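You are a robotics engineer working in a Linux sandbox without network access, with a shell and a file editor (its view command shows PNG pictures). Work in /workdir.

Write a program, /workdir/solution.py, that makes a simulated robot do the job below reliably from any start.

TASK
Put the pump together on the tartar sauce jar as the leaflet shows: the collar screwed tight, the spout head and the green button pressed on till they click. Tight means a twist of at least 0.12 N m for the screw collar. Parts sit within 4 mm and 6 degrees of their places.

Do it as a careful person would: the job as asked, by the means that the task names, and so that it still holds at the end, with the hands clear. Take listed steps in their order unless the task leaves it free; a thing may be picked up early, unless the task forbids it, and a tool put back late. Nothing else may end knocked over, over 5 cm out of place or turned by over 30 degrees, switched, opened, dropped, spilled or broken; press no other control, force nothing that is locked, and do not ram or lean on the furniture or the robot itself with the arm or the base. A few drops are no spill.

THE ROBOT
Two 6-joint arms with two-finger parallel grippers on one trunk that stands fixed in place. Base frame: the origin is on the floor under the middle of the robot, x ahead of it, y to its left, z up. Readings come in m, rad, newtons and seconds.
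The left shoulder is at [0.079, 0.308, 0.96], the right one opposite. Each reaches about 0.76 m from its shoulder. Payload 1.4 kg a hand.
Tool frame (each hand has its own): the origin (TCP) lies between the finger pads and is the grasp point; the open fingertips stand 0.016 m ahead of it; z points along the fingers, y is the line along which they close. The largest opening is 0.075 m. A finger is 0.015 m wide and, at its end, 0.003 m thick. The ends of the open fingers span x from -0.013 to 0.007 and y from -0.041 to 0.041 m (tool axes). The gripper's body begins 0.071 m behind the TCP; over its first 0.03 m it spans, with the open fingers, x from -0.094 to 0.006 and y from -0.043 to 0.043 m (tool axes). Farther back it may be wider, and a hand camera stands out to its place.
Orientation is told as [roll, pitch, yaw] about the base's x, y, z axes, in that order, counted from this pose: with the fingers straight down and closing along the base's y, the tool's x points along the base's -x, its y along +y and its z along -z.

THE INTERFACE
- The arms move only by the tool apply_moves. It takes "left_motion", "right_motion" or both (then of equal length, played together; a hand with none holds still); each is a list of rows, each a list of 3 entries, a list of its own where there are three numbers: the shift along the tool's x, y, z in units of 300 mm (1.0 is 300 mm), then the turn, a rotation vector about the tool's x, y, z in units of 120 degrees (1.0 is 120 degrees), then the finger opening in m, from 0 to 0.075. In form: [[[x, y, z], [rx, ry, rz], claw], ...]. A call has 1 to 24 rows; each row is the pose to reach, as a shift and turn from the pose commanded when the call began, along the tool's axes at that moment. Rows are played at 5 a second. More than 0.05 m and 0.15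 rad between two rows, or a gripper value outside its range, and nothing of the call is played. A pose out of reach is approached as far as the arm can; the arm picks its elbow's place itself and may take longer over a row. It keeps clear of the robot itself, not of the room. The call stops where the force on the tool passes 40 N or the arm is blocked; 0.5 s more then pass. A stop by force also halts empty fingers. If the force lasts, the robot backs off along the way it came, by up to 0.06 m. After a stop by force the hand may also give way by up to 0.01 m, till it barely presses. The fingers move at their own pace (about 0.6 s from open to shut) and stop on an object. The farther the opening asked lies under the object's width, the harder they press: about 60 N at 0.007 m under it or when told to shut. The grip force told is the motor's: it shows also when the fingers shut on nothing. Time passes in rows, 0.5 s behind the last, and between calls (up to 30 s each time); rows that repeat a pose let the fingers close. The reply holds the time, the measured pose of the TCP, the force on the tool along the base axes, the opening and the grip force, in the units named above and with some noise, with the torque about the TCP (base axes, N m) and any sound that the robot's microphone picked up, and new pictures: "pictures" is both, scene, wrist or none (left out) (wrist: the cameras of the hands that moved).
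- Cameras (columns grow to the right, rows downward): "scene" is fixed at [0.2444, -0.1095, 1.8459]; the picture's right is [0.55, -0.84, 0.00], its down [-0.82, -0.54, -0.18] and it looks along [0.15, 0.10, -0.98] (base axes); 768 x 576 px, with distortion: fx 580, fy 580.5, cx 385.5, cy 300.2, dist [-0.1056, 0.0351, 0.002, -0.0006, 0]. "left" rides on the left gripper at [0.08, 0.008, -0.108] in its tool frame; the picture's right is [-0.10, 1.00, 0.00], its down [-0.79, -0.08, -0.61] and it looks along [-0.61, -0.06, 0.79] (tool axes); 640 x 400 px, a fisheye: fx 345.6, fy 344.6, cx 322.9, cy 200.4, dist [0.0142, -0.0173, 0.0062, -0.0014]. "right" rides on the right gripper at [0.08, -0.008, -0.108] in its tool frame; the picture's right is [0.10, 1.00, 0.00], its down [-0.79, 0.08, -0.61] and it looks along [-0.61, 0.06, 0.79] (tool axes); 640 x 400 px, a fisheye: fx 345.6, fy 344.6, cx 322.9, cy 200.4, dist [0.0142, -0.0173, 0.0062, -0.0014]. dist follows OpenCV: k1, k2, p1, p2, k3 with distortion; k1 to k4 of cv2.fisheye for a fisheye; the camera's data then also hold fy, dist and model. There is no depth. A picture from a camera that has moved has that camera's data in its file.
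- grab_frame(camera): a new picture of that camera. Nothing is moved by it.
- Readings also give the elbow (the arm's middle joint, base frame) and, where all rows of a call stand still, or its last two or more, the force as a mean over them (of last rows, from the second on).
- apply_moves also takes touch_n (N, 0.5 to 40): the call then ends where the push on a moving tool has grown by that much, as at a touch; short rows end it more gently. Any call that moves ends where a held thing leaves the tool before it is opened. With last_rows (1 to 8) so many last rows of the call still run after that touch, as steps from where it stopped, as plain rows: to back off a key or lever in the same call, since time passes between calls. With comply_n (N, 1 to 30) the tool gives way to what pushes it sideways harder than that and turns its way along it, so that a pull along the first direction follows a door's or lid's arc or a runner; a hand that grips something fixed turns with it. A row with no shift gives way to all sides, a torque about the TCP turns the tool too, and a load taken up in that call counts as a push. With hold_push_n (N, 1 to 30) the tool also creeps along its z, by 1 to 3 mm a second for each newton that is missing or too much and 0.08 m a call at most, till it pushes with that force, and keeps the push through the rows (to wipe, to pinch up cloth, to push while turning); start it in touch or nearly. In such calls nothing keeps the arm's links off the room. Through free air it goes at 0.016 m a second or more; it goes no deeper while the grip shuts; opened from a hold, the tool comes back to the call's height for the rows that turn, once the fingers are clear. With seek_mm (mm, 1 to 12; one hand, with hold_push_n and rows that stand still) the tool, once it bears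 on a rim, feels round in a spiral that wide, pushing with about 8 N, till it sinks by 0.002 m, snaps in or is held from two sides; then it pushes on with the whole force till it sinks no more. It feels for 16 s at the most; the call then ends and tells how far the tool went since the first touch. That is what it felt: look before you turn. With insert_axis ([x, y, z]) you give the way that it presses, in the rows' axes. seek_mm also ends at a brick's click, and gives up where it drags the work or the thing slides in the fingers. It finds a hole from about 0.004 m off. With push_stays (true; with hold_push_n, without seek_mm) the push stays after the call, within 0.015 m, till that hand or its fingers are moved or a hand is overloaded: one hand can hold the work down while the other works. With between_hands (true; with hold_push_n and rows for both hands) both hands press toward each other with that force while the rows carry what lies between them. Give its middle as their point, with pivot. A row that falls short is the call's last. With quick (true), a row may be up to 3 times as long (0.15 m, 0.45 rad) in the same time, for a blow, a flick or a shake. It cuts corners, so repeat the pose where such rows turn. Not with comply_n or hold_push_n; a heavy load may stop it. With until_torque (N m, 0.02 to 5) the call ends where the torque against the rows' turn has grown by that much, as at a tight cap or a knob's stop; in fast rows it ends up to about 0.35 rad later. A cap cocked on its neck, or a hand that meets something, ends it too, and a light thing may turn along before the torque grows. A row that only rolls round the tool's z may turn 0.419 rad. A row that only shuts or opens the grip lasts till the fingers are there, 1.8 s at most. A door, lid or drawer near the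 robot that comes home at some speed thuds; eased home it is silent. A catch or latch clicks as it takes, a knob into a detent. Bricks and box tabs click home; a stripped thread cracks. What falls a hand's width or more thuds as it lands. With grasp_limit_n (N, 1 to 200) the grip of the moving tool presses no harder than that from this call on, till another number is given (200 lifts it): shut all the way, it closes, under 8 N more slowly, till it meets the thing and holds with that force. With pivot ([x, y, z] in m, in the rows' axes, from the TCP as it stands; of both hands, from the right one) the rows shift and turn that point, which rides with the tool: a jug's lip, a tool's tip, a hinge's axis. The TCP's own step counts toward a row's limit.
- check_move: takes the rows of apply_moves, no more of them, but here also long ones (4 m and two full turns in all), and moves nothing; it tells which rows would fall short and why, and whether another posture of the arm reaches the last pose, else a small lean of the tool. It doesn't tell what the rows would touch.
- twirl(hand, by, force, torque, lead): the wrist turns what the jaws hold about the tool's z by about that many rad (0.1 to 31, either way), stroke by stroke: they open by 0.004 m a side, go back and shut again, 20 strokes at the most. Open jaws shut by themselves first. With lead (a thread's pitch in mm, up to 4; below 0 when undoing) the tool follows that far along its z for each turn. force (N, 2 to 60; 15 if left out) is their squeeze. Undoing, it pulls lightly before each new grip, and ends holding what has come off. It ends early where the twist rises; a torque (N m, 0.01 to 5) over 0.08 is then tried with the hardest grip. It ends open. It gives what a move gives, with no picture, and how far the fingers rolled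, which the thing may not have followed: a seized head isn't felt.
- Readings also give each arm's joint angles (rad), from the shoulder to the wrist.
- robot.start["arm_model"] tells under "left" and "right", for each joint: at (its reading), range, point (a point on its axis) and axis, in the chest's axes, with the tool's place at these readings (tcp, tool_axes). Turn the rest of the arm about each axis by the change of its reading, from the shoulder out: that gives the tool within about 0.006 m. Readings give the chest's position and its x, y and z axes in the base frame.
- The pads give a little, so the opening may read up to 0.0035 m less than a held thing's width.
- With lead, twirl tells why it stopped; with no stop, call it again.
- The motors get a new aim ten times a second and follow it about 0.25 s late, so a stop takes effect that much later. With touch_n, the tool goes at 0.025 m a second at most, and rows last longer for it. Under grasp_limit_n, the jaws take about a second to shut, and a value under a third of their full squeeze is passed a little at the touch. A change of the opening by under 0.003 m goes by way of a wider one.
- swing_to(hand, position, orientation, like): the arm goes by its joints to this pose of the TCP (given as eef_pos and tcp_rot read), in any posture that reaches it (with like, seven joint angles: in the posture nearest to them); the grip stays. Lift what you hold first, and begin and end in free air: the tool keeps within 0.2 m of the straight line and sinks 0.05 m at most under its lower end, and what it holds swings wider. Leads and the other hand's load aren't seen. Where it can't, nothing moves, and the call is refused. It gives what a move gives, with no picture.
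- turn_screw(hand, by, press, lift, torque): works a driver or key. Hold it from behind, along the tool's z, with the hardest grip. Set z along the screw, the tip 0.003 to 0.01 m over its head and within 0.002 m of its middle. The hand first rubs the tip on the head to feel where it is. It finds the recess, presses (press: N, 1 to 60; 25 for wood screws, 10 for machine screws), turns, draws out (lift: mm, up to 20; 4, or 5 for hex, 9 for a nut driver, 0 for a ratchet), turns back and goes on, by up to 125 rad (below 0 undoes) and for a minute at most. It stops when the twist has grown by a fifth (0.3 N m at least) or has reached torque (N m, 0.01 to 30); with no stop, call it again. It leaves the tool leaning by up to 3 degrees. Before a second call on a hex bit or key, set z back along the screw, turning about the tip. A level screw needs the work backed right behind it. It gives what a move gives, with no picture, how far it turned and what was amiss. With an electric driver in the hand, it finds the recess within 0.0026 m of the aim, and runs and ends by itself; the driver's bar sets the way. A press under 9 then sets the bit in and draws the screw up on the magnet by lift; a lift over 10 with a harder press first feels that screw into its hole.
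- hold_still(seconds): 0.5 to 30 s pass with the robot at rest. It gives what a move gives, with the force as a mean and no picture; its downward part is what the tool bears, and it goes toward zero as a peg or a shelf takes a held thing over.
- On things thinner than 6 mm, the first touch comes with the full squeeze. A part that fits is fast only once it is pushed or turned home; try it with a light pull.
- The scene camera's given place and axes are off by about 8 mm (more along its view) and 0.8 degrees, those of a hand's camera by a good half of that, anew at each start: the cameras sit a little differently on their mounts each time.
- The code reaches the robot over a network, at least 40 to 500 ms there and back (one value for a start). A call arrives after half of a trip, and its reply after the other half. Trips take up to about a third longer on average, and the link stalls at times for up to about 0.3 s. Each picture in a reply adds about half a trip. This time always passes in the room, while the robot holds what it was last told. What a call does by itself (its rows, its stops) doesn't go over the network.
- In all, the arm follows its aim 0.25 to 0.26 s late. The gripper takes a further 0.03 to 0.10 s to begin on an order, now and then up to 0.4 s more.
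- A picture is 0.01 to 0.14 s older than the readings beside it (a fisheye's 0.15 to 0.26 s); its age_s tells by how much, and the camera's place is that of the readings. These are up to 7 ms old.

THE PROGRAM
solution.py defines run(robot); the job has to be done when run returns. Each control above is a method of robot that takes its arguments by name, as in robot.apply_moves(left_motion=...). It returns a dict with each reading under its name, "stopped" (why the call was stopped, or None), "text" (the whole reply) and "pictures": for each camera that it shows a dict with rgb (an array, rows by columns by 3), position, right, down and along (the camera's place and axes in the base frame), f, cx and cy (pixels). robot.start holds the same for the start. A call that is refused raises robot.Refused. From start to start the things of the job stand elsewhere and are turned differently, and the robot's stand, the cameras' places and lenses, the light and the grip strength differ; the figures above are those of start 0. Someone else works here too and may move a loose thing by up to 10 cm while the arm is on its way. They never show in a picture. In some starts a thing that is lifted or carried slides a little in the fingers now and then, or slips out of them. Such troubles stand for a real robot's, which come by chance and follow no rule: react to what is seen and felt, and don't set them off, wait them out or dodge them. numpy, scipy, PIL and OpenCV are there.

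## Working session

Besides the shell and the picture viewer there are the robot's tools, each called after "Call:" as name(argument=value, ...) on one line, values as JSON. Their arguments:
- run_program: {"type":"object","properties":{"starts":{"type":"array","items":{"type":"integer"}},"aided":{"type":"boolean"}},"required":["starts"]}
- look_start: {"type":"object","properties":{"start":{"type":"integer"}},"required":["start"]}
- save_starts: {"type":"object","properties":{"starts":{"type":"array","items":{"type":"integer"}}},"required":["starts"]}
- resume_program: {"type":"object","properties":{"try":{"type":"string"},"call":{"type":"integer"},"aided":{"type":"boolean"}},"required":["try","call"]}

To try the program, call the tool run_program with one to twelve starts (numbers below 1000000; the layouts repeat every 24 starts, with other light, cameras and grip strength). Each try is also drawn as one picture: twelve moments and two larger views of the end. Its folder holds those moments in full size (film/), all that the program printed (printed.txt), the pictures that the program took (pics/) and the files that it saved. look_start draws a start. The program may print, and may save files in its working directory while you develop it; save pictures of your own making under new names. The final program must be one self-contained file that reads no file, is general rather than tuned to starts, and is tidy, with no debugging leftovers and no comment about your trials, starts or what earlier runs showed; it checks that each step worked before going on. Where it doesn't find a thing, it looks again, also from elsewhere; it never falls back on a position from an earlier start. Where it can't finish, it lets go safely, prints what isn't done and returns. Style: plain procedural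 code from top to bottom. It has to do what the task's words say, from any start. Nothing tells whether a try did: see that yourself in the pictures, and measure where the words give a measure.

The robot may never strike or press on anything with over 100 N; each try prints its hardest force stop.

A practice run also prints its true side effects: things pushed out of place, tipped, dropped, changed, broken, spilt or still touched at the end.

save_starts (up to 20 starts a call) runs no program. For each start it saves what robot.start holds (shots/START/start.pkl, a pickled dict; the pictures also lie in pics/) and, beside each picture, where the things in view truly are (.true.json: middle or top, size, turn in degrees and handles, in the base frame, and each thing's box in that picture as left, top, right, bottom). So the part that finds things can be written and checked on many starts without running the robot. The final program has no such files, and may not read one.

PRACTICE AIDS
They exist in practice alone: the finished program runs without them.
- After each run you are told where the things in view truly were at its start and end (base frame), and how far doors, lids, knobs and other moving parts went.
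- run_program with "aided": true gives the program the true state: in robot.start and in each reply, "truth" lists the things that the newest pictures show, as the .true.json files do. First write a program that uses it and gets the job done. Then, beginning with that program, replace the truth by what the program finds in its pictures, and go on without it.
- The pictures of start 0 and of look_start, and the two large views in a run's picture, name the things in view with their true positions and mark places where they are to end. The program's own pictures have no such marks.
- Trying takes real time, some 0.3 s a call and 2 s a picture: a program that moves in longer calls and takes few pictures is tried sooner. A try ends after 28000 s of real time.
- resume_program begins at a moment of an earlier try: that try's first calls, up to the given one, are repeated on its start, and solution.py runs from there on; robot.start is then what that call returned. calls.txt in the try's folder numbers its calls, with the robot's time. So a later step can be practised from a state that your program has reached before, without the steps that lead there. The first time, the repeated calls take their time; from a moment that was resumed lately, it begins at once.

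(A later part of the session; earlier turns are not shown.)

```bash
cd /workdir; python3 -c "
import json
T={}
for s in range(40):
    d=json.load(open(f'shots/{s}/pics/000_scene.true.json'))
    for t in d['things']:
        T.setdefault(t['name'],[]).append((s,t))
for n,l in T.items():
    print(n)
    for s,t in l:
        if s<26: print('  ',s,t['centre'],t['size'],t['yaw'],t['tilt'],t['foot_top_z'], {k:v for k,v in t.items() if k not in ('name','centre','size','yaw','tilt','foot_top_z','box')} or '')
"
python3 -c "
import cv2,numpy as np
for k in range(4):
    ims=[cv2.imread(f'/workdir/shots/{s}/pics/000_scene.png') for s in range(k*6,k*6+6)]
    for i,im in enumerate(ims): cv2.putText(im,str(k*6+i),(10,40),0,1.2,(0,255,255),2)
    cv2.imwrite(f'/workdir/pics/sheet{k}.png',np.vstack([np.hstack(ims[0:2]),np.hstack(ims[2:4]),np.hstack(ims[4:6])]))
"
```

```text
steel sauce jar
   0 [0.367, -0.1, 0.802] [0.128, 0.128, 0.125] -96.0 0 [0.74, 0.865] 
   1 [0.619, -0.034, 0.802] [0.128, 0.128, 0.125] 178.0 0 [0.74, 0.865] 
   2 [0.53, 0.034, 0.802] [0.128, 0.128, 0.125] 98.0 0 [0.74, 0.865] 
   3 [0.626, 0.049, 0.802] [0.128, 0.128, 0.125] 85.0 0 [0.74, 0.865] 
   4 [0.427, 0.124, 0.802] [0.128, 0.128, 0.125] 19.0 0 [0.74, 0.865] 
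   5 [0.442, 0.081, 0.802] [0.128, 0.128, 0.125] -79.0 0 [0.74, 0.865] 
   6 [0.614, -0.079, 0.802] [0.128, 0.128, 0.125] 155.0 0 [0.74, 0.865] 
   7 [0.599, 0.086, 0.802] [0.128, 0.128, 0.125] 82.0 0 [0.74, 0.865] 
   8 [0.611, -0.034, 0.802] [0.128, 0.128, 0.125] -138.0 0 [0.74, 0.865] 
   9 [0.692, 0.027, 0.802] [0.128, 0.128, 0.125] 11.0 0 [0.74, 0.865] 
   10 [0.447, 0.092, 0.802] [0.128, 0.128, 0.125] -84.0 0 [0.74, 0.865] 
   11 [0.578, 0.056, 0.802] [0.128, 0.128, 0.125] 128.0 0 [0.74, 0.865] 
   12 [0.554, 0.055, 0.802] [0.128, 0.128, 0.125] 46.0 0 [0.74, 0.865] 
   13 [0.573, 0.005, 0.802] [0.128, 0.128, 0.125] 34.0 0 [0.74, 0.865] 
   14 [0.458, -0.101, 0.802] [0.128, 0.128, 0.125] 34.0 0 [0.74, 0.865] 
   15 [0.5, 0.024, 0.802] [0.128, 0.128, 0.125] -162.0 0 [0.74, 0.865] 
   16 [0.478, -0.075, 0.802] [0.128, 0.128, 0.125] -89.0 0 [0.74, 0.865] 
   17 [0.586, 0.006, 0.802] [0.128, 0.128, 0.125] -61.0 0 [0.74, 0.865] 
   18 [0.456, 0.002, 0.802] [0.128, 0.128, 0.125] 108.0 0 [0.74, 0.865] 
   19 [0.64, 0.075, 0.802] [0.128, 0.128, 0.125] 166.0 0 [0.74, 0.865] 
   20 [0.463, 0.041, 0.802] [0.128, 0.128, 0.125] -82.0 0 [0.74, 0.865] 
   21 [0.595, -0.017, 0.802] [0.128, 0.128, 0.125] -76.0 0 [0.74, 0.865] 
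   22 [0.474, -0.019, 0.802] [0.128, 0.128, 0.125] -90.0 0 [0.74, 0.865] 
   23 [0.575, -0.017, 0.802] [0.128, 0.128, 0.125] -89.0 0 [0.74, 0.865] 
   24 [0.367, -0.1, 0.802] [0.128, 0.128, 0.125] -96.0 0 [0.74, 0.865] 
   25 [0.619, -0.034, 0.802] [0.128, 0.128, 0.125] 178.0 0 [0.74, 0.865] 
square jar lid
   0 [0.529, 0.181, 0.765] [0.111, 0.111, 0.035] 60.0 0 [0.748, 0.783] 
   1 [0.554, 0.259, 0.765] [0.111, 0.111, 0.035] 32.0 0 [0.748, 0.783] 
   2 [0.566, 0.251, 0.765] [0.111, 0.111, 0.035] 80.0 0 [0.748, 0.783] 
   3 [0.643, 0.205, 0.765] [0.111, 0.111, 0.035] 72.0 0 [0.748, 0.783] 
   4 [0.625, 0.344, 0.765] [0.111, 0.111, 0.035] -12.0 0 [0.748, 0.783] 
   5 [0.565, 0.32, 0.765] [0.111, 0.111, 0.035] -87.0 0 [0.748, 0.783] 
   6 [0.49, 0.254, 0.765] [0.111, 0.111, 0.035] 116.0 7 [0.739, 0.792] 
   7 [0.527, 0.408, 0.765] [0.111, 0.111, 0.035] 119.0 0 [0.748, 0.783] 
   8 [0.389, 0.0, 0.757] [0.111, 0.111, 0.035] 120.0 0 [0.74, 0.775] 
   9 [0.635, 0.274, 0.765] [0.111, 0.111, 0.035] 123.0 0 [0.748, 0.783] 
   10 [0.609, 0.212, 0.763] [0.111, 0.111, 0.035] -63.0 5 [0.739, 0.787] 
   11 [0.511, 0.338, 0.765] [0.111, 0.111, 0.035] -110.0 0 [0.748, 0.783] 
   12 [0.509, 0.248, 0.765] [0.111, 0.111, 0.035] 26.0 0 [0.748, 0.783] 
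   13 [0.563, 0.221, 0.765] [0.111, 0.111, 0.035] -119.0 0 [0.748, 0.783] 
   14 [0.488, 0.143, 0.765] [0.111, 0.111, 0.035] 7.0 0 [0.748, 0.783] 
   15 [0.606, 0.263, 0.765] [0.111, 0.111, 0.035] -62.0 0 [0.748, 0.783] 
   16 [0.535, 0.224, 0.765] [0.111, 0.111, 0.035] 34.0 0 [0.748, 0.783] 
   17 [0.52, 0.356, 0.764] [0.111, 0.111, 0.035] -48.0 6 [0.739, 0.79] 
   18 [0.526, 0.19, 0.765] [0.111, 0.111, 0.035] 77.0 0 [0.748, 0.783] 
   19 [0.529, 0.312, 0.765] [0.111, 0.111, 0.035] -175.0 0 [0.748, 0.783] 
   20 [0.491, 0.22, 0.765] [0.111, 0.111, 0.035] -5.0 0 [0.748, 0.783] 
   21 [0.423, 0.087, 0.762] [0.111, 0.111, 0.035] 83.0 5 [0.739, 0.785] 
   22 [0.564, 0.281, 0.765] [0.111, 0.111, 0.035] 18.0 0 [0.748, 0.783] 
   23 [0.462, 0.169, 0.765] [0.111, 0.111, 0.035] -40.0 0 [0.748, 0.783] 
   24 [0.529, 0.181, 0.765] [0.111, 0.111, 0.035] 60.0 0 [0.748, 0.783] 
   25 [0.554, 0.259, 0.765] [0.111, 0.111, 0.035] 32.0 0 [0.748, 0.783] 
pump barrel
   0 [0.364, 0.005, 0.801] [0.042, 0.042, 0.134] 110.0 36 [0.732, 0.871] 
   1 [0.346, 0.106, 0.807] [0.042, 0.042, 0.134] 129.0 0 [0.74, 0.874] 
   2 [0.488, 0.477, 0.807] [0.042, 0.042, 0.134] 25.0 0 [0.74, 0.874] 
   3 [0.425, 0.385, 0.815] [0.042, 0.042, 0.134] -13.0 0 [0.748, 0.882] 
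   4 [0.481, 0.361, 0.815] [0.042, 0.042, 0.134] 126.0 0 [0.748, 0.882] 
   5 [0.347, 0.409, 0.807] [0.042, 0.042, 0.134] -162.0 0 [0.74, 0.874] 
   6 [0.402, -0.033, 0.807] [0.042, 0.042, 0.134] -71.0 0 [0.74, 0.874] 
   7 [0.314, 0.174, 0.807] [0.042, 0.042, 0.134] 106.0 0 [0.74, 0.874] 
   8 [0.384, 0.3, 0.815] [0.042, 0.042, 0.134] -146.0 0 [0.748, 0.882] 
   9 [0.49, 0.407, 0.807] [0.042, 0.042, 0.134] 100.0 0 [0.74, 0.874] 
   10 [0.321, 0.463, 0.807] [0.042, 0.042, 0.134] -127.0 0 [0.74, 0.874] 
   11 [0.331, 0.067, 0.807] [0.042, 0.042, 0.134] 76.0 0 [0.74, 0.874] 
   12 [0.43, 0.381, 0.815] [0.042, 0.042, 0.134] -132.0 0 [0.748, 0.882] 
   13 [0.377, 0.077, 0.807] [0.042, 0.042, 0.134] -30.0 0 [0.74, 0.874] 
   14 [0.301, 0.158, 0.815] [0.042, 0.042, 0.134] 170.0 0 [0.748, 0.882] 
   15 [0.371, 0.361, 0.807] [0.042, 0.042, 0.134] -143.0 0 [0.74, 0.874] 
   16 [0.516, 0.345, 0.807] [0.042, 0.042, 0.134] 121.0 0 [0.74, 0.874] 
   17 [0.662, 0.184, 0.807] [0.042, 0.042, 0.134] 83.0 0 [0.74, 0.874] 
   18 [0.282, 0.198, 0.807] [0.042, 0.042, 0.134] 129.0 0 [0.74, 0.874] 
   19 [0.397, 0.354, 0.815] [0.042, 0.042, 0.134] -65.0 0 [0.748, 0.882] 
   20 [0.357, 0.166, 0.807] [0.042, 0.042, 0.134] -67.0 0 [0.74, 0.874] 
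   21 [0.409, 0.305, 0.815] [0.042, 0.042, 0.134] 28.0 0 [0.748, 0.882] 
   22 [0.584, 0.059, 0.807] [0.042, 0.042, 0.134] 174.0 0 [0.74, 0.874] 
   23 [0.423, 0.006, 0.807] [0.042, 0.042, 0.134] 27.0 0 [0.74, 0.874] 
   24 [0.364, 0.005, 0.801] [0.042, 0.042, 0.134] 110.0 36 [0.732, 0.871] 
   25 [0.346, 0.106, 0.807] [0.042, 0.042, 0.134] 129.0 0 [0.74, 0.874] 
valve ball
   0 [0.55, -0.198, 0.747] [0.014, 0.014, 0.014] 39.0 0 [0.74, 0.754] 
   1 [0.311, -0.202, 0.747] [0.014, 0.014, 0.014] -91.0 0 [0.74, 0.754] 
   2 [0.565, 0.137, 0.747] [0.014, 0.014, 0.014] 111.0 0 [0.74, 0.754] 
   3 [0.43, 0.244, 0.755] [0.014, 0.014, 0.014] 95.0 0 [0.748, 0.762] 
   4 [0.355, 0.31, 0.747] [0.014, 0.014, 0.014] 106.0 146 [0.736, 0.758] 
   5 [0.51, 0.434, 0.755] [0.014, 0.014, 0.014] 131.0 0 [0.748, 0.762] 
   6 [0.595, 0.073, 0.755] [0.014, 0.014, 0.014] -97.0 0 [0.748, 0.762] 
   7 [0.42, 0.202, 0.747] [0.014, 0.014, 0.014] -21.0 0 [0.74, 0.754] 
   8 [0.439, 0.174, 0.755] [0.014, 0.014, 0.014] 45.0 0 [0.748, 0.762] 
   9 [0.396, 0.13, 0.747] [0.014, 0.014, 0.014] -5.0 0 [0.74, 0.754] 
   10 [0.34, 0.092, 0.747] [0.014, 0.014, 0.014] -120.0 0 [0.74, 0.754] 
   11 [0.397, 0.016, 0.747] [0.014, 0.014, 0.014] 122.0 0 [0.74, 0.754] 
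   12 [0.367, 0.053, 0.747] [0.014, 0.014, 0.014] -177.0 0 [0.74, 0.754] 
   13 [0.44, -0.032, 0.747] [0.014, 0.014, 0.014] 0.0 0 [0.74, 0.754] 
   14 [0.615, -0.113, 0.747] [0.014, 0.014, 0.014] 131.0 0 [0.74, 0.754] 
   15 [0.367, 0.047, 0.747] [0.014, 0.014, 0.014] 93.0 0 [0.74, 0.754] 
   16 [0.388, 0.086, 0.755] [0.014, 0.014, 0.014] -76.0 0 [0.748, 0.762] 
   17 [0.45, 0.077, 0.747] [0.014, 0.014, 0.014] 179.0 0 [0.74, 0.754] 
   18 [0.426, 0.34, 0.755] [0.014, 0.014, 0.014] -131.0 0 [0.748, 0.762] 
   19 [0.39, 0.012, 0.747] [0.014, 0.014, 0.014] -147.0 0 [0.74, 0.754] 
   20 [0.291, -0.117, 0.747] [0.014, 0.014, 0.014] -146.0 0 [0.74, 0.754] 
   21 [0.426, -0.117, 0.755] [0.014, 0.014, 0.014] 16.0 0 [0.748, 0.762] 
   22 [0.287, 0.233, 0.747] [0.014, 0.014, 0.014] -161.0 0 [0.74, 0.754] 
   23 [0.5, 0.279, 0.755] [0.014, 0.014, 0.014] -35.0 0 [0.748, 0.762] 
   24 [0.55, -0.198, 0.747] [0.014, 0.014, 0.014] 39.0 0 [0.74, 0.754] 
   25 [0.311, -0.202, 0.747] [0.014, 0.014, 0.014] -91.0 0 [0.74, 0.754] 
pump spring
   0 [0.678, 0.112, 0.775] [0.023, 0.022, 0.07] 150.0 0 [0.74, 0.81] 
   1 [0.348, -0.116, 0.775] [0.023, 0.022, 0.07] 145.0 0 [0.74, 0.81] 
   2 [0.319, 0.271, 0.783] [0.023, 0.022, 0.07] -132.0 0 [0.748, 0.818] 
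   3 [0.553, 0.332, 0.783] [0.023, 0.022, 0.07] 176.0 0 [0.748, 0.818] 
   4 [0.499, 0.432, 0.783] [0.023, 0.022, 0.07] -157.0 0 [0.748, 0.818] 
   5 [0.619, 0.13, 0.775] [0.023, 0.022, 0.07] -9.0 0 [0.74, 0.81] 
   6 [0.39, 0.071, 0.783] [0.023, 0.022, 0.07] -84.0 0 [0.748, 0.818] 
   7 [0.29, 0.028, 0.775] [0.023, 0.022, 0.07] 148.0 0 [0.74, 0.81] 
   8 [0.414, -0.123, 0.775] [0.023, 0.022, 0.07] -65.0 0 [0.74, 0.81] 
   9 [0.427, 0.224, 0.783] [0.023, 0.022, 0.07] 123.0 0 [0.748, 0.818] 
   10 [0.373, -0.02, 0.775] [0.023, 0.022, 0.07] -96.0 0 [0.74, 0.81] 
   11 [0.405, 0.378, 0.783] [0.023, 0.022, 0.07] 112.0 0 [0.748, 0.818] 
   12 [0.345, 0.423, 0.775] [0.023, 0.022, 0.07] 16.0 0 [0.74, 0.81] 
   13 [0.435, 0.233, 0.783] [0.023, 0.022, 0.07] -147.0 0 [0.748, 0.818] 
   14 [0.307, 0.086, 0.783] [0.023, 0.022, 0.07] 110.0 0 [0.748, 0.818] 
   15 [0.532, 0.145, 0.783] [0.023, 0.022, 0.07] 8.0 0 [0.748, 0.818] 
   16 [0.338, -0.034, 0.775] [0.023, 0.022, 0.07] -173.0 0 [0.74, 0.81] 
   17 [0.432, -0.001, 0.775] [0.023, 0.022, 0.07] 141.0 0 [0.74, 0.81] 
   18 [0.288, 0.089, 0.751] [0.023, 0.022, 0.07] -44.0 90 [0.74, 0.762] 
   19 [0.333, 0.066, 0.775] [0.023, 0.022, 0.07] 157.0 0 [0.74, 0.81] 
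   20 [0.356, -0.012, 0.775] [0.023, 0.022, 0.07] -46.0 0 [0.74, 0.81] 
   21 [0.52, 0.208, 0.783] [0.023, 0.022, 0.07] -105.0 0 [0.748, 0.818] 
   22 [0.305, 0.065, 0.775] [0.023, 0.022, 0.07] 90.0 0 [0.74, 0.81] 
   23 [0.501, 0.402, 0.775] [0.023, 0.022, 0.07] 46.0 0 [0.74, 0.81] 
   24 [0.678, 0.112, 0.775] [0.023, 0.022, 0.07] 150.0 0 [0.74, 0.81] 
   25 [0.348, -0.116, 0.775] [0.023, 0.022, 0.07] 145.0 0 [0.74, 0.81] 
pump plunger
   0 [0.575, -0.26, 0.8] [0.023, 0.023, 0.105] -90.0 0 [0.748, 0.853] 
   1 [0.575, -0.21, 0.8] [0.023, 0.023, 0.105] -90.0 0 [0.748, 0.853] 
   2 [0.525, -0.11, 0.8] [0.023, 0.023, 0.105] -90.0 0 [0.748, 0.853] 
   3 [0.625, -0.11, 0.801] [0.023, 0.023, 0.105] -90.0 0 [0.748, 0.853] 
   4 [0.575, -0.06, 0.801] [0.023, 0.023, 0.105] -90.0 0 [0.748, 0.853] 
   5 [0.575, -0.06, 0.801] [0.023, 0.023, 0.105] -90.0 0 [0.748, 0.853] 
   6 [0.575, -0.26, 0.801] [0.023, 0.023, 0.105] -90.0 0 [0.748, 0.853] 
   7 [0.525, -0.06, 0.801] [0.023, 0.023, 0.105] -90.0 0 [0.748, 0.853] 
   8 [0.575, -0.21, 0.801] [0.023, 0.023, 0.105] -90.0 0 [0.748, 0.853] 
   9 [0.622, -0.157, 0.801] [0.023, 0.023, 0.105] -86.0 0 [0.748, 0.853] 
   10 [0.521, -0.113, 0.801] [0.023, 0.023, 0.105] -88.0 0 [0.748, 0.853] 
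   11 [0.578, -0.106, 0.801] [0.023, 0.023, 0.105] -90.0 0 [0.748, 0.853] 
   12 [0.525, -0.11, 0.801] [0.023, 0.023, 0.105] -90.0 0 [0.748, 0.853] 
   13 [0.575, -0.16, 0.801] [0.023, 0.023, 0.105] -90.0 0 [0.748, 0.853] 
   14 [0.525, -0.26, 0.8] [0.023, 0.023, 0.105] -90.0 0 [0.748, 0.853] 
   15 [0.575, -0.16, 0.801] [0.023, 0.023, 0.105] -90.0 0 [0.748, 0.853] 
   16 [0.525, -0.21, 0.8] [0.023, 0.023, 0.105] -90.0 0 [0.748, 0.853] 
   17 [0.572, -0.156, 0.801] [0.023, 0.023, 0.105] -93.0 0 [0.748, 0.853] 
   18 [0.525, -0.16, 0.8] [0.023, 0.023, 0.105] -90.0 0 [0.748, 0.853] 
   19 [0.575, -0.11, 0.801] [0.023, 0.023, 0.105] -90.0 0 [0.748, 0.853] 
   20 [0.525, -0.11, 0.8] [0.023, 0.023, 0.105] -90.0 0 [0.748, 0.853] 
   21 [0.525, -0.16, 0.801] [0.023, 0.023, 0.105] -90.0 0 [0.748, 0.853] 
   22 [0.525, -0.21, 0.801] [0.023, 0.023, 0.105] -90.0 0 [0.748, 0.853] 
   23 [0.575, -0.21, 0.801] [0.023, 0.023, 0.105] -90.0 0 [0.748, 0.853] 
   24 [0.575, -0.26, 0.8] [0.023, 0.023, 0.105] -90.0 0 [0.748, 0.853] 
   25 [0.575, -0.21, 0.8] [0.023, 0.023, 0.105] -90.0 0 [0.748, 0.853] 
portion ring
   0 [0.469, -0.198, 0.745] [0.026, 0.025, 0.011] -139.0 0 [0.74, 0.751] 
   0 [0.613, -0.139, 0.745] [0.026, 0.025, 0.011] 155.0 0 [0.74, 0.751] 
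   1 [0.329, -0.015, 0.745] [0.026, 0.025, 0.011] 140.0 0 [0.74, 0.751] 
   1 [0.332, -0.258, 0.745] [0.026, 0.025, 0.011] -150.0 0 [0.74, 0.751] 
   2 [0.422, -0.335, 0.745] [0.026, 0.025, 0.011] 125.0 0 [0.74, 0.751] 
   2 [0.321, -0.117, 0.753] [0.026, 0.025, 0.011] -18.0 0 [0.748, 0.759] 
   3 [0.412, 0.111, 0.745] [0.026, 0.025, 0.011] -172.0 0 [0.74, 0.751] 
   3 [0.707, -0.154, 0.745] [0.026, 0.025, 0.011] -5.0 0 [0.74, 0.751] 
   4 [0.559, -0.166, 0.753] [0.026, 0.025, 0.011] 164.0 0 [0.748, 0.759] 
   4 [0.47, -0.201, 0.753] [0.026, 0.025, 0.011] -84.0 0 [0.748, 0.759] 
   5 [0.634, -0.024, 0.752] [0.026, 0.025, 0.011] -34.0 35 [0.737, 0.766] 
   5 [0.335, 0.052, 0.745] [0.026, 0.025, 0.011] -71.0 0 [0.74, 0.751] 
   6 [0.478, -0.44, 0.751] [0.026, 0.025, 0.011] -13.0 32 [0.739, 0.764] 
   6 [0.432, -0.099, 0.745] [0.026, 0.025, 0.011] -153.0 0 [0.74, 0.751] 
   7 [0.442, -0.232, 0.753] [0.026, 0.025, 0.011] 54.0 0 [0.748, 0.759] 
   7 [0.278, -0.02, 0.745] [0.026, 0.025, 0.011] 81.0 0 [0.74, 0.751] 
   8 [0.461, -0.21, 0.753] [0.026, 0.025, 0.011] 130.0 0 [0.748, 0.759] 
   8 [0.647, -0.34, 0.745] [0.026, 0.025, 0.011] 149.0 0 [0.74, 0.751] 
   9 [0.422, 0.065, 0.745] [0.026, 0.025, 0.011] 61.0 0 [0.74, 0.751] 
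   9 [0.365, -0.211, 0.745] [0.026, 0.025, 0.011] -164.0 0 [0.74, 0.751] 
   10 [0.279, 0.059, 0.745] [0.026, 0.025, 0.011] -162.0 0 [0.74, 0.751] 
   10 [0.299, -0.029, 0.745] [0.026, 0.025, 0.011] -112.0 0 [0.74, 0.751] 
   11 [0.333, -0.106, 0.745] [0.026, 0.025, 0.011] -112.0 0 [0.74, 0.751] 
   11 [0.611, -0.216, 0.753] [0.026, 0.025, 0.011] -172.0 0 [0.748, 0.759] 
   12 [0.436, 0.137, 0.745] [0.026, 0.025, 0.011] 95.0 0 [0.74, 0.751] 
   12 [0.274, 0.061, 0.745] [0.026, 0.025, 0.011] 145.0 0 [0.74, 0.751] 
   13 [0.544, -0.38, 0.745] [0.026, 0.025, 0.011] -35.0 0 [0.74, 0.751] 
   13 [0.688, -0.185, 0.745] [0.026, 0.025, 0.011] 170.0 0 [0.74, 0.751] 
   14 [0.485, -0.429, 0.753] [0.026, 0.025, 0.011] -166.0 0 [0.748, 0.759] 
   14 [0.476, -0.365, 0.753] [0.026, 0.025, 0.011] -136.0 0 [0.748, 0.759] 
   15 [0.549, -0.087, 0.745] [0.026, 0.025, 0.011] -105.0 0 [0.74, 0.751] 
   15 [0.326, -0.34, 0.745] [0.026, 0.025, 0.011] 119.0 0 [0.74, 0.751] 
   16 [0.57, 0.033, 0.745] [0.026, 0.025, 0.011] 51.0 0 [0.74, 0.751] 
   16 [0.566, -0.336, 0.753] [0.026, 0.025, 0.011] -153.0 0 [0.748, 0.759] 
   17 [0.414, -0.375, 0.745] [0.026, 0.025, 0.011] 78.0 0 [0.74, 0.751] 
   17 [0.444, -0.112, 0.753] [0.026, 0.025, 0.011] 25.0 0 [0.748, 0.759] 
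   18 [0.641, -0.126, 0.745] [0.026, 0.025, 0.011] 147.0 0 [0.74, 0.751] 
   18 [0.319, 0.07, 0.745] [0.026, 0.025, 0.011] -144.0 0 [0.74, 0.751] 
   19 [0.33, -0.107, 0.745] [0.026, 0.025, 0.011] 57.0 0 [0.74, 0.751] 
   19 [0.374, -0.056, 0.75] [0.026, 0.025, 0.011] 39.0 24 [0.738, 0.762] 
   20 [0.6, 0.043, 0.745] [0.026, 0.025, 0.011] -147.0 0 [0.74, 0.751] 
   20 [0.572, -0.024, 0.745] [0.026, 0.025, 0.011] -173.0 0 [0.74, 0.751] 
   21 [0.297, 0.043, 0.745] [0.026, 0.025, 0.011] -18.0 0 [0.74, 0.751] 
   21 [0.279, -0.313, 0.745] [0.026, 0.025, 0.011] -102.0 0 [0.74, 0.751] 
   22 [0.601, -0.009, 0.745] [0.026, 0.025, 0.011] 157.0 0 [0.74, 0.751] 
   22 [0.3, -0.067, 0.745] [0.026, 0.025, 0.011] 1.0 0 [0.74, 0.751] 
   23 [0.635, -0.344, 0.751] [0.026, 0.025, 0.011] -79.0 30 [0.739, 0.764] 
   23 [0.556, -0.271, 0.753] [0.026, 0.025, 0.011] -93.0 0 [0.748, 0.759] 
   24 [0.469, -0.198, 0.745] [0.026, 0.025, 0.011] -139.0 0 [0.74, 0.751] 
   24 [0.613, -0.139, 0.745] [0.026, 0.025, 0.011] 155.0 0 [0.74, 0.751] 
   25 [0.329, -0.015, 0.745] [0.026, 0.025, 0.011] 140.0 0 [0.74, 0.751] 
   25 [0.332, -0.258, 0.745] [0.026, 0.025, 0.011] -150.0 0 [0.74, 0.751] 
screw collar
   0 [0.385, -0.223, 0.763] [0.054, 0.054, 0.031] -166.0 0 [0.748, 0.779] 
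   1 [0.429, -0.332, 0.763] [0.054, 0.054, 0.031] 10.0 0 [0.748, 0.779] 
   2 [0.437, -0.121, 0.763] [0.054, 0.054, 0.031] 30.0 0 [0.748, 0.779] 
   3 [0.584, -0.308, 0.76] [0.054, 0.054, 0.031] -134.0 10 [0.738, 0.781] 
   4 [0.593, -0.246, 0.761] [0.054, 0.054, 0.031] 105.0 14 [0.738, 0.784] 
   5 [0.644, -0.088, 0.761] [0.054, 0.054, 0.031] 75.0 13 [0.738, 0.783] 
   6 [0.367, -0.394, 0.763] [0.054, 0.054, 0.031] 130.0 0 [0.748, 0.779] 
   7 [0.524, -0.217, 0.763] [0.054, 0.054, 0.031] -73.0 0 [0.748, 0.779] 
   8 [0.646, -0.218, 0.76] [0.054, 0.054, 0.031] -76.0 12 [0.739, 0.782] 
   9 [0.421, -0.032, 0.755] [0.054, 0.054, 0.031] -72.0 0 [0.74, 0.771] 
   10 [0.407, -0.309, 0.76] [0.054, 0.054, 0.031] -74.0 11 [0.739, 0.782] 
   11 [0.615, -0.296, 0.761] [0.054, 0.054, 0.031] 154.0 11 [0.738, 0.783] 
   12 [0.591, -0.272, 0.76] [0.054, 0.054, 0.031] -58.0 12 [0.738, 0.783] 
   13 [0.357, -0.095, 0.76] [0.054, 0.054, 0.031] -94.0 10 [0.738, 0.781] 
   14 [0.377, -0.385, 0.763] [0.054, 0.054, 0.031] -45.0 0 [0.748, 0.779] 
   15 [0.487, -0.349, 0.761] [0.054, 0.054, 0.031] -83.0 12 [0.739, 0.782] 
   16 [0.303, -0.106, 0.755] [0.054, 0.054, 0.031] 22.0 0 [0.74, 0.771] 
   17 [0.491, -0.393, 0.755] [0.054, 0.054, 0.031] -156.0 0 [0.74, 0.771] 
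   18 [0.339, -0.147, 0.763] [0.054, 0.054, 0.031] -145.0 0 [0.748, 0.779] 
   19 [0.47, -0.174, 0.763] [0.054, 0.054, 0.031] -31.0 0 [0.748, 0.779] 
   20 [0.382, -0.176, 0.763] [0.054, 0.054, 0.031] 80.0 0 [0.748, 0.779] 
   21 [0.593, -0.331, 0.76] [0.054, 0.054, 0.031] -97.0 10 [0.739, 0.781] 
   22 [0.357, -0.086, 0.755] [0.054, 0.054, 0.031] 89.0 0 [0.74, 0.771] 
   23 [0.396, -0.368, 0.763] [0.054, 0.054, 0.031] 75.0 0 [0.748, 0.779] 
   24 [0.385, -0.223, 0.763] [0.054, 0.054, 0.031] -166.0 0 [0.748, 0.779] 
   25 [0.429, -0.332, 0.763] [0.054, 0.054, 0.031] 10.0 0 [0.748, 0.779] 
spout head
   0 [0.403, -0.48, 0.758] [0.106, 0.03, 0.039] 146.0 3 [0.736, 0.781] 
   1 [0.439, -0.451, 0.758] [0.106, 0.03, 0.039] 13.0 3 [0.736, 0.781] 
   2 [0.341, 0.011, 0.758] [0.106, 0.03, 0.039] -124.0 3 [0.736, 0.781] 
   3 [0.54, -0.191, 0.766] [0.106, 0.03, 0.039] -90.0 3 [0.744, 0.789] 
   4 [0.326, -0.162, 0.758] [0.106, 0.03, 0.039] 72.0 3 [0.736, 0.781] 
   5 [0.49, -0.141, 0.766] [0.106, 0.03, 0.039] -90.0 3 [0.744, 0.789] 
   6 [0.49, -0.341, 0.766] [0.106, 0.03, 0.039] -90.0 3 [0.744, 0.789] 
   7 [0.404, -0.002, 0.762] [0.106, 0.03, 0.039] 45.0 3 [0.74, 0.784] 
   8 [0.511, -0.465, 0.758] [0.106, 0.03, 0.039] 65.0 3 [0.736, 0.781] 
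   9 [0.553, -0.352, 0.762] [0.106, 0.03, 0.039] -25.0 3 [0.74, 0.784] 
   10 [0.325, -0.189, 0.762] [0.106, 0.03, 0.039] -142.0 3 [0.74, 0.785] 
   11 [0.434, -0.328, 0.758] [0.106, 0.03, 0.039] -1.0 3 [0.736, 0.781] 
   12 [0.44, -0.191, 0.766] [0.106, 0.03, 0.039] -90.0 3 [0.744, 0.789] 
   13 [0.402, -0.393, 0.758] [0.106, 0.03, 0.039] 53.0 3 [0.736, 0.781] 
   14 [0.377, -0.483, 0.758] [0.106, 0.03, 0.039] -150.0 3 [0.736, 0.781] 
   15 [0.37, -0.152, 0.762] [0.106, 0.03, 0.039] 167.0 3 [0.74, 0.784] 
   16 [0.429, -0.47, 0.758] [0.106, 0.03, 0.039] 39.0 3 [0.736, 0.781] 
   17 [0.484, -0.233, 0.766] [0.106, 0.03, 0.039] -93.0 3 [0.744, 0.789] 
   18 [0.384, -0.415, 0.758] [0.106, 0.03, 0.039] 145.0 3 [0.736, 0.78] 
   19 [0.656, -0.269, 0.758] [0.106, 0.03, 0.039] 69.0 3 [0.736, 0.781] 
   20 [0.3, 0.08, 0.758] [0.106, 0.03, 0.039] -2.0 3 [0.736, 0.781] 
   21 [0.401, -0.383, 0.758] [0.106, 0.03, 0.039] -177.0 3 [0.736, 0.78] 
   22 [0.444, -0.4, 0.762] [0.106, 0.03, 0.039] -64.0 3 [0.74, 0.784] 
   23 [0.513, -0.403, 0.762] [0.106, 0.03, 0.039] -151.0 3 [0.74, 0.784] 
   24 [0.403, -0.48, 0.758] [0.106, 0.03, 0.039] 146.0 3 [0.736, 0.781] 
   25 [0.439, -0.451, 0.758] [0.106, 0.03, 0.039] 13.0 3 [0.736, 0.781] 
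push button
   0 [0.663, -0.272, 0.748] [0.038, 0.038, 0.016] 142.0 0 [0.74, 0.756] 
   1 [0.51, -0.14, 0.748] [0.038, 0.038, 0.016] 172.0 0 [0.74, 0.756] 
   2 [0.277, -0.253, 0.748] [0.038, 0.038, 0.016] -23.0 0 [0.74, 0.756] 
   3 [0.433, 0.029, 0.748] [0.038, 0.038, 0.016] -136.0 0 [0.74, 0.756] 
   4 [0.475, -0.043, 0.756] [0.038, 0.038, 0.016] -19.0 0 [0.748, 0.764] 
   5 [0.441, -0.242, 0.754] [0.038, 0.038, 0.016] -145.0 21 [0.737, 0.771] 
   6 [0.365, -0.132, 0.748] [0.038, 0.038, 0.016] 114.0 0 [0.74, 0.756] 
   7 [0.35, -0.164, 0.756] [0.038, 0.038, 0.016] 83.0 0 [0.748, 0.764] 
   8 [0.355, -0.378, 0.755] [0.038, 0.038, 0.016] -172.0 22 [0.739, 0.77] 
   9 [0.554, -0.127, 0.756] [0.038, 0.038, 0.016] 154.0 0 [0.748, 0.764] 
   10 [0.451, -0.026, 0.748] [0.038, 0.038, 0.016] 90.0 0 [0.74, 0.756] 
   11 [0.445, -0.11, 0.756] [0.038, 0.038, 0.016] 84.0 0 [0.748, 0.764] 
   12 [0.368, -0.02, 0.748] [0.038, 0.038, 0.016] -169.0 0 [0.74, 0.756] 
   13 [0.34, 0.001, 0.748] [0.038, 0.038, 0.016] 9.0 0 [0.74, 0.756] 
   14 [0.453, -0.234, 0.756] [0.038, 0.038, 0.016] 37.0 0 [0.748, 0.764] 
   15 [0.677, -0.29, 0.748] [0.038, 0.038, 0.016] 38.0 0 [0.74, 0.756] 
   16 [0.449, -0.198, 0.756] [0.038, 0.038, 0.016] -59.0 0 [0.748, 0.764] 
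   17 [0.358, 0.037, 0.748] [0.038, 0.038, 0.016] 38.0 0 [0.74, 0.756] 
   18 [0.295, -0.055, 0.748] [0.038, 0.038, 0.016] -39.0 0 [0.74, 0.756] 
   19 [0.625, -0.126, 0.756] [0.038, 0.038, 0.016] 150.0 0 [0.748, 0.764] 
   20 [0.54, -0.173, 0.756] [0.038, 0.038, 0.016] 119.0 0 [0.748, 0.764] 
   21 [0.564, -0.244, 0.756] [0.038, 0.038, 0.016] 51.0 0 [0.748, 0.764] 
   22 [0.546, -0.391, 0.754] [0.038, 0.038, 0.016] -78.0 21 [0.739, 0.77] 
   23 [0.4, -0.441, 0.748] [0.038, 0.038, 0.016] -86.0 0 [0.74, 0.756] 
   24 [0.663, -0.272, 0.748] [0.038, 0.038, 0.016] 142.0 0 [0.74, 0.756] 
   25 [0.51, -0.14, 0.748] [0.038, 0.038, 0.016] 172.0 0 [0.74, 0.756] 
grey pump board
   0 [0.489, 0.155, 0.755] [0.22, 0.27, 0.03] -91.0 0 [0.74, 0.77] 
   1 [0.525, 0.225, 0.755] [0.22, 0.27, 0.03] -95.0 0 [0.74, 0.77] 
   2 [0.452, 0.278, 0.755] [0.22, 0.27, 0.03] -90.0 0 [0.74, 0.77] 
   3 [0.545, 0.285, 0.755] [0.22, 0.27, 0.03] -90.0 0 [0.74, 0.77] 
   4 [0.513, 0.351, 0.755] [0.22, 0.27, 0.03] -91.0 0 [0.74, 0.77] 
   5 [0.545, 0.359, 0.755] [0.22, 0.27, 0.03] -97.0 0 [0.74, 0.77] 
   6 [0.502, 0.141, 0.755] [0.22, 0.27, 0.03] -91.0 0 [0.74, 0.77] 
   7 [0.445, 0.335, 0.755] [0.22, 0.27, 0.03] -90.0 0 [0.74, 0.77] 
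   8 [0.48, 0.193, 0.755] [0.22, 0.27, 0.03] -89.0 0 [0.74, 0.77] 
   9 [0.545, 0.235, 0.755] [0.22, 0.27, 0.03] -90.0 0 [0.74, 0.77] 
   10 [0.445, 0.285, 0.755] [0.22, 0.27, 0.03] -90.0 0 [0.74, 0.77] 
   11 [0.477, 0.277, 0.755] [0.22, 0.27, 0.03] -92.0 0 [0.74, 0.77] 
   12 [0.439, 0.28, 0.755] [0.22, 0.27, 0.03] -89.0 0 [0.74, 0.77] 
   13 [0.516, 0.263, 0.755] [0.22, 0.27, 0.03] -98.0 0 [0.74, 0.77] 
   14 [0.43, 0.164, 0.755] [0.22, 0.27, 0.03] -93.0 0 [0.74, 0.77] 
   15 [0.495, 0.235, 0.755] [0.22, 0.27, 0.03] -90.0 0 [0.74, 0.77] 
   16 [0.445, 0.185, 0.755] [0.22, 0.27, 0.03] -90.0 0 [0.74, 0.77] 
   17 [0.492, 0.233, 0.755] [0.22, 0.27, 0.03] -90.0 0 [0.74, 0.77] 
   18 [0.445, 0.235, 0.755] [0.22, 0.27, 0.03] -90.0 0 [0.74, 0.77] 
   19 [0.503, 0.311, 0.755] [0.22, 0.27, 0.03] -93.0 0 [0.74, 0.77] 
   20 [0.462, 0.306, 0.755] [0.22, 0.27, 0.03] -89.0 0 [0.74, 0.77] 
   21 [0.445, 0.235, 0.755] [0.22, 0.27, 0.03] -90.0 0 [0.74, 0.77] 
   22 [0.458, 0.232, 0.755] [0.22, 0.27, 0.03] -89.0 0 [0.74, 0.77] 
   23 [0.464, 0.197, 0.755] [0.22, 0.27, 0.03] -90.0 0 [0.74, 0.77] 
   24 [0.489, 0.155, 0.755] [0.22, 0.27, 0.03] -91.0 0 [0.74, 0.77] 
   25 [0.525, 0.225, 0.755] [0.22, 0.27, 0.03] -95.0 0 [0.74, 0.77] 
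grey spout board
   0 [0.495, -0.325, 0.75] [0.22, 0.27, 0.02] -90.0 0 [0.74, 0.76] 
   1 [0.495, -0.275, 0.75] [0.22, 0.27, 0.02] -90.0 0 [0.74, 0.76] 
   2 [0.445, -0.175, 0.75] [0.22, 0.27, 0.02] -90.0 0 [0.74, 0.76] 
   3 [0.545, -0.175, 0.75] [0.22, 0.27, 0.02] -90.0 0 [0.74, 0.76] 
   4 [0.495, -0.125, 0.75] [0.22, 0.27, 0.02] -90.0 0 [0.74, 0.76] 
   5 [0.495, -0.125, 0.75] [0.22, 0.27, 0.02] -90.0 0 [0.74, 0.76] 
   6 [0.495, -0.325, 0.75] [0.22, 0.27, 0.02] -90.0 0 [0.74, 0.76] 
   7 [0.445, -0.125, 0.75] [0.22, 0.27, 0.02] -90.0 0 [0.74, 0.76] 
   8 [0.495, -0.275, 0.75] [0.22, 0.27, 0.02] -90.0 0 [0.74, 0.76] 
   9 [0.547, -0.226, 0.75] [0.22, 0.27, 0.02] -86.0 0 [0.74, 0.76] 
   10 [0.444, -0.181, 0.75] [0.22, 0.27, 0.02] -88.0 0 [0.74, 0.76] 
   11 [0.498, -0.17, 0.75] [0.22, 0.27, 0.02] -90.0 0 [0.74, 0.76] 
   12 [0.445, -0.175, 0.75] [0.22, 0.27, 0.02] -90.0 0 [0.74, 0.76] 
   13 [0.495, -0.225, 0.75] [0.22, 0.27, 0.02] -90.0 0 [0.74, 0.76] 
   14 [0.445, -0.325, 0.75] [0.22, 0.27, 0.02] -90.0 0 [0.74, 0.76] 
   15 [0.495, -0.225, 0.75] [0.22, 0.27, 0.02] -90.0 0 [0.74, 0.76] 
   16 [0.445, -0.275, 0.75] [0.22, 0.27, 0.02] -90.0 0 [0.74, 0.76] 
   17 [0.489, -0.217, 0.75] [0.22, 0.27, 0.02] -93.0 0 [0.74, 0.76] 
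   18 [0.445, -0.225, 0.75] [0.22, 0.27, 0.02] -90.0 0 [0.74, 0.76] 
   19 [0.495, -0.175, 0.75] [0.22, 0.27, 0.02] -90.0 0 [0.74, 0.76] 
   20 [0.445, -0.175, 0.75] [0.22, 0.27, 0.02] -90.0 0 [0.74, 0.76] 
   21 [0.445, -0.225, 0.75] [0.22, 0.27, 0.02] -90.0 0 [0.74, 0.76] 
   22 [0.445, -0.275, 0.75] [0.22, 0.27, 0.02] -90.0 0 [0.74, 0.76] 
   23 [0.495, -0.275, 0.75] [0.22, 0.27, 0.02] -90.0 0 [0.74, 0.76] 
   24 [0.495, -0.325, 0.75] [0.22, 0.27, 0.02] -90.0 0 [0.74, 0.76] 
   25 [0.495, -0.275, 0.75] [0.22, 0.27, 0.02] -90.0 0 [0.74, 0.76] 
```

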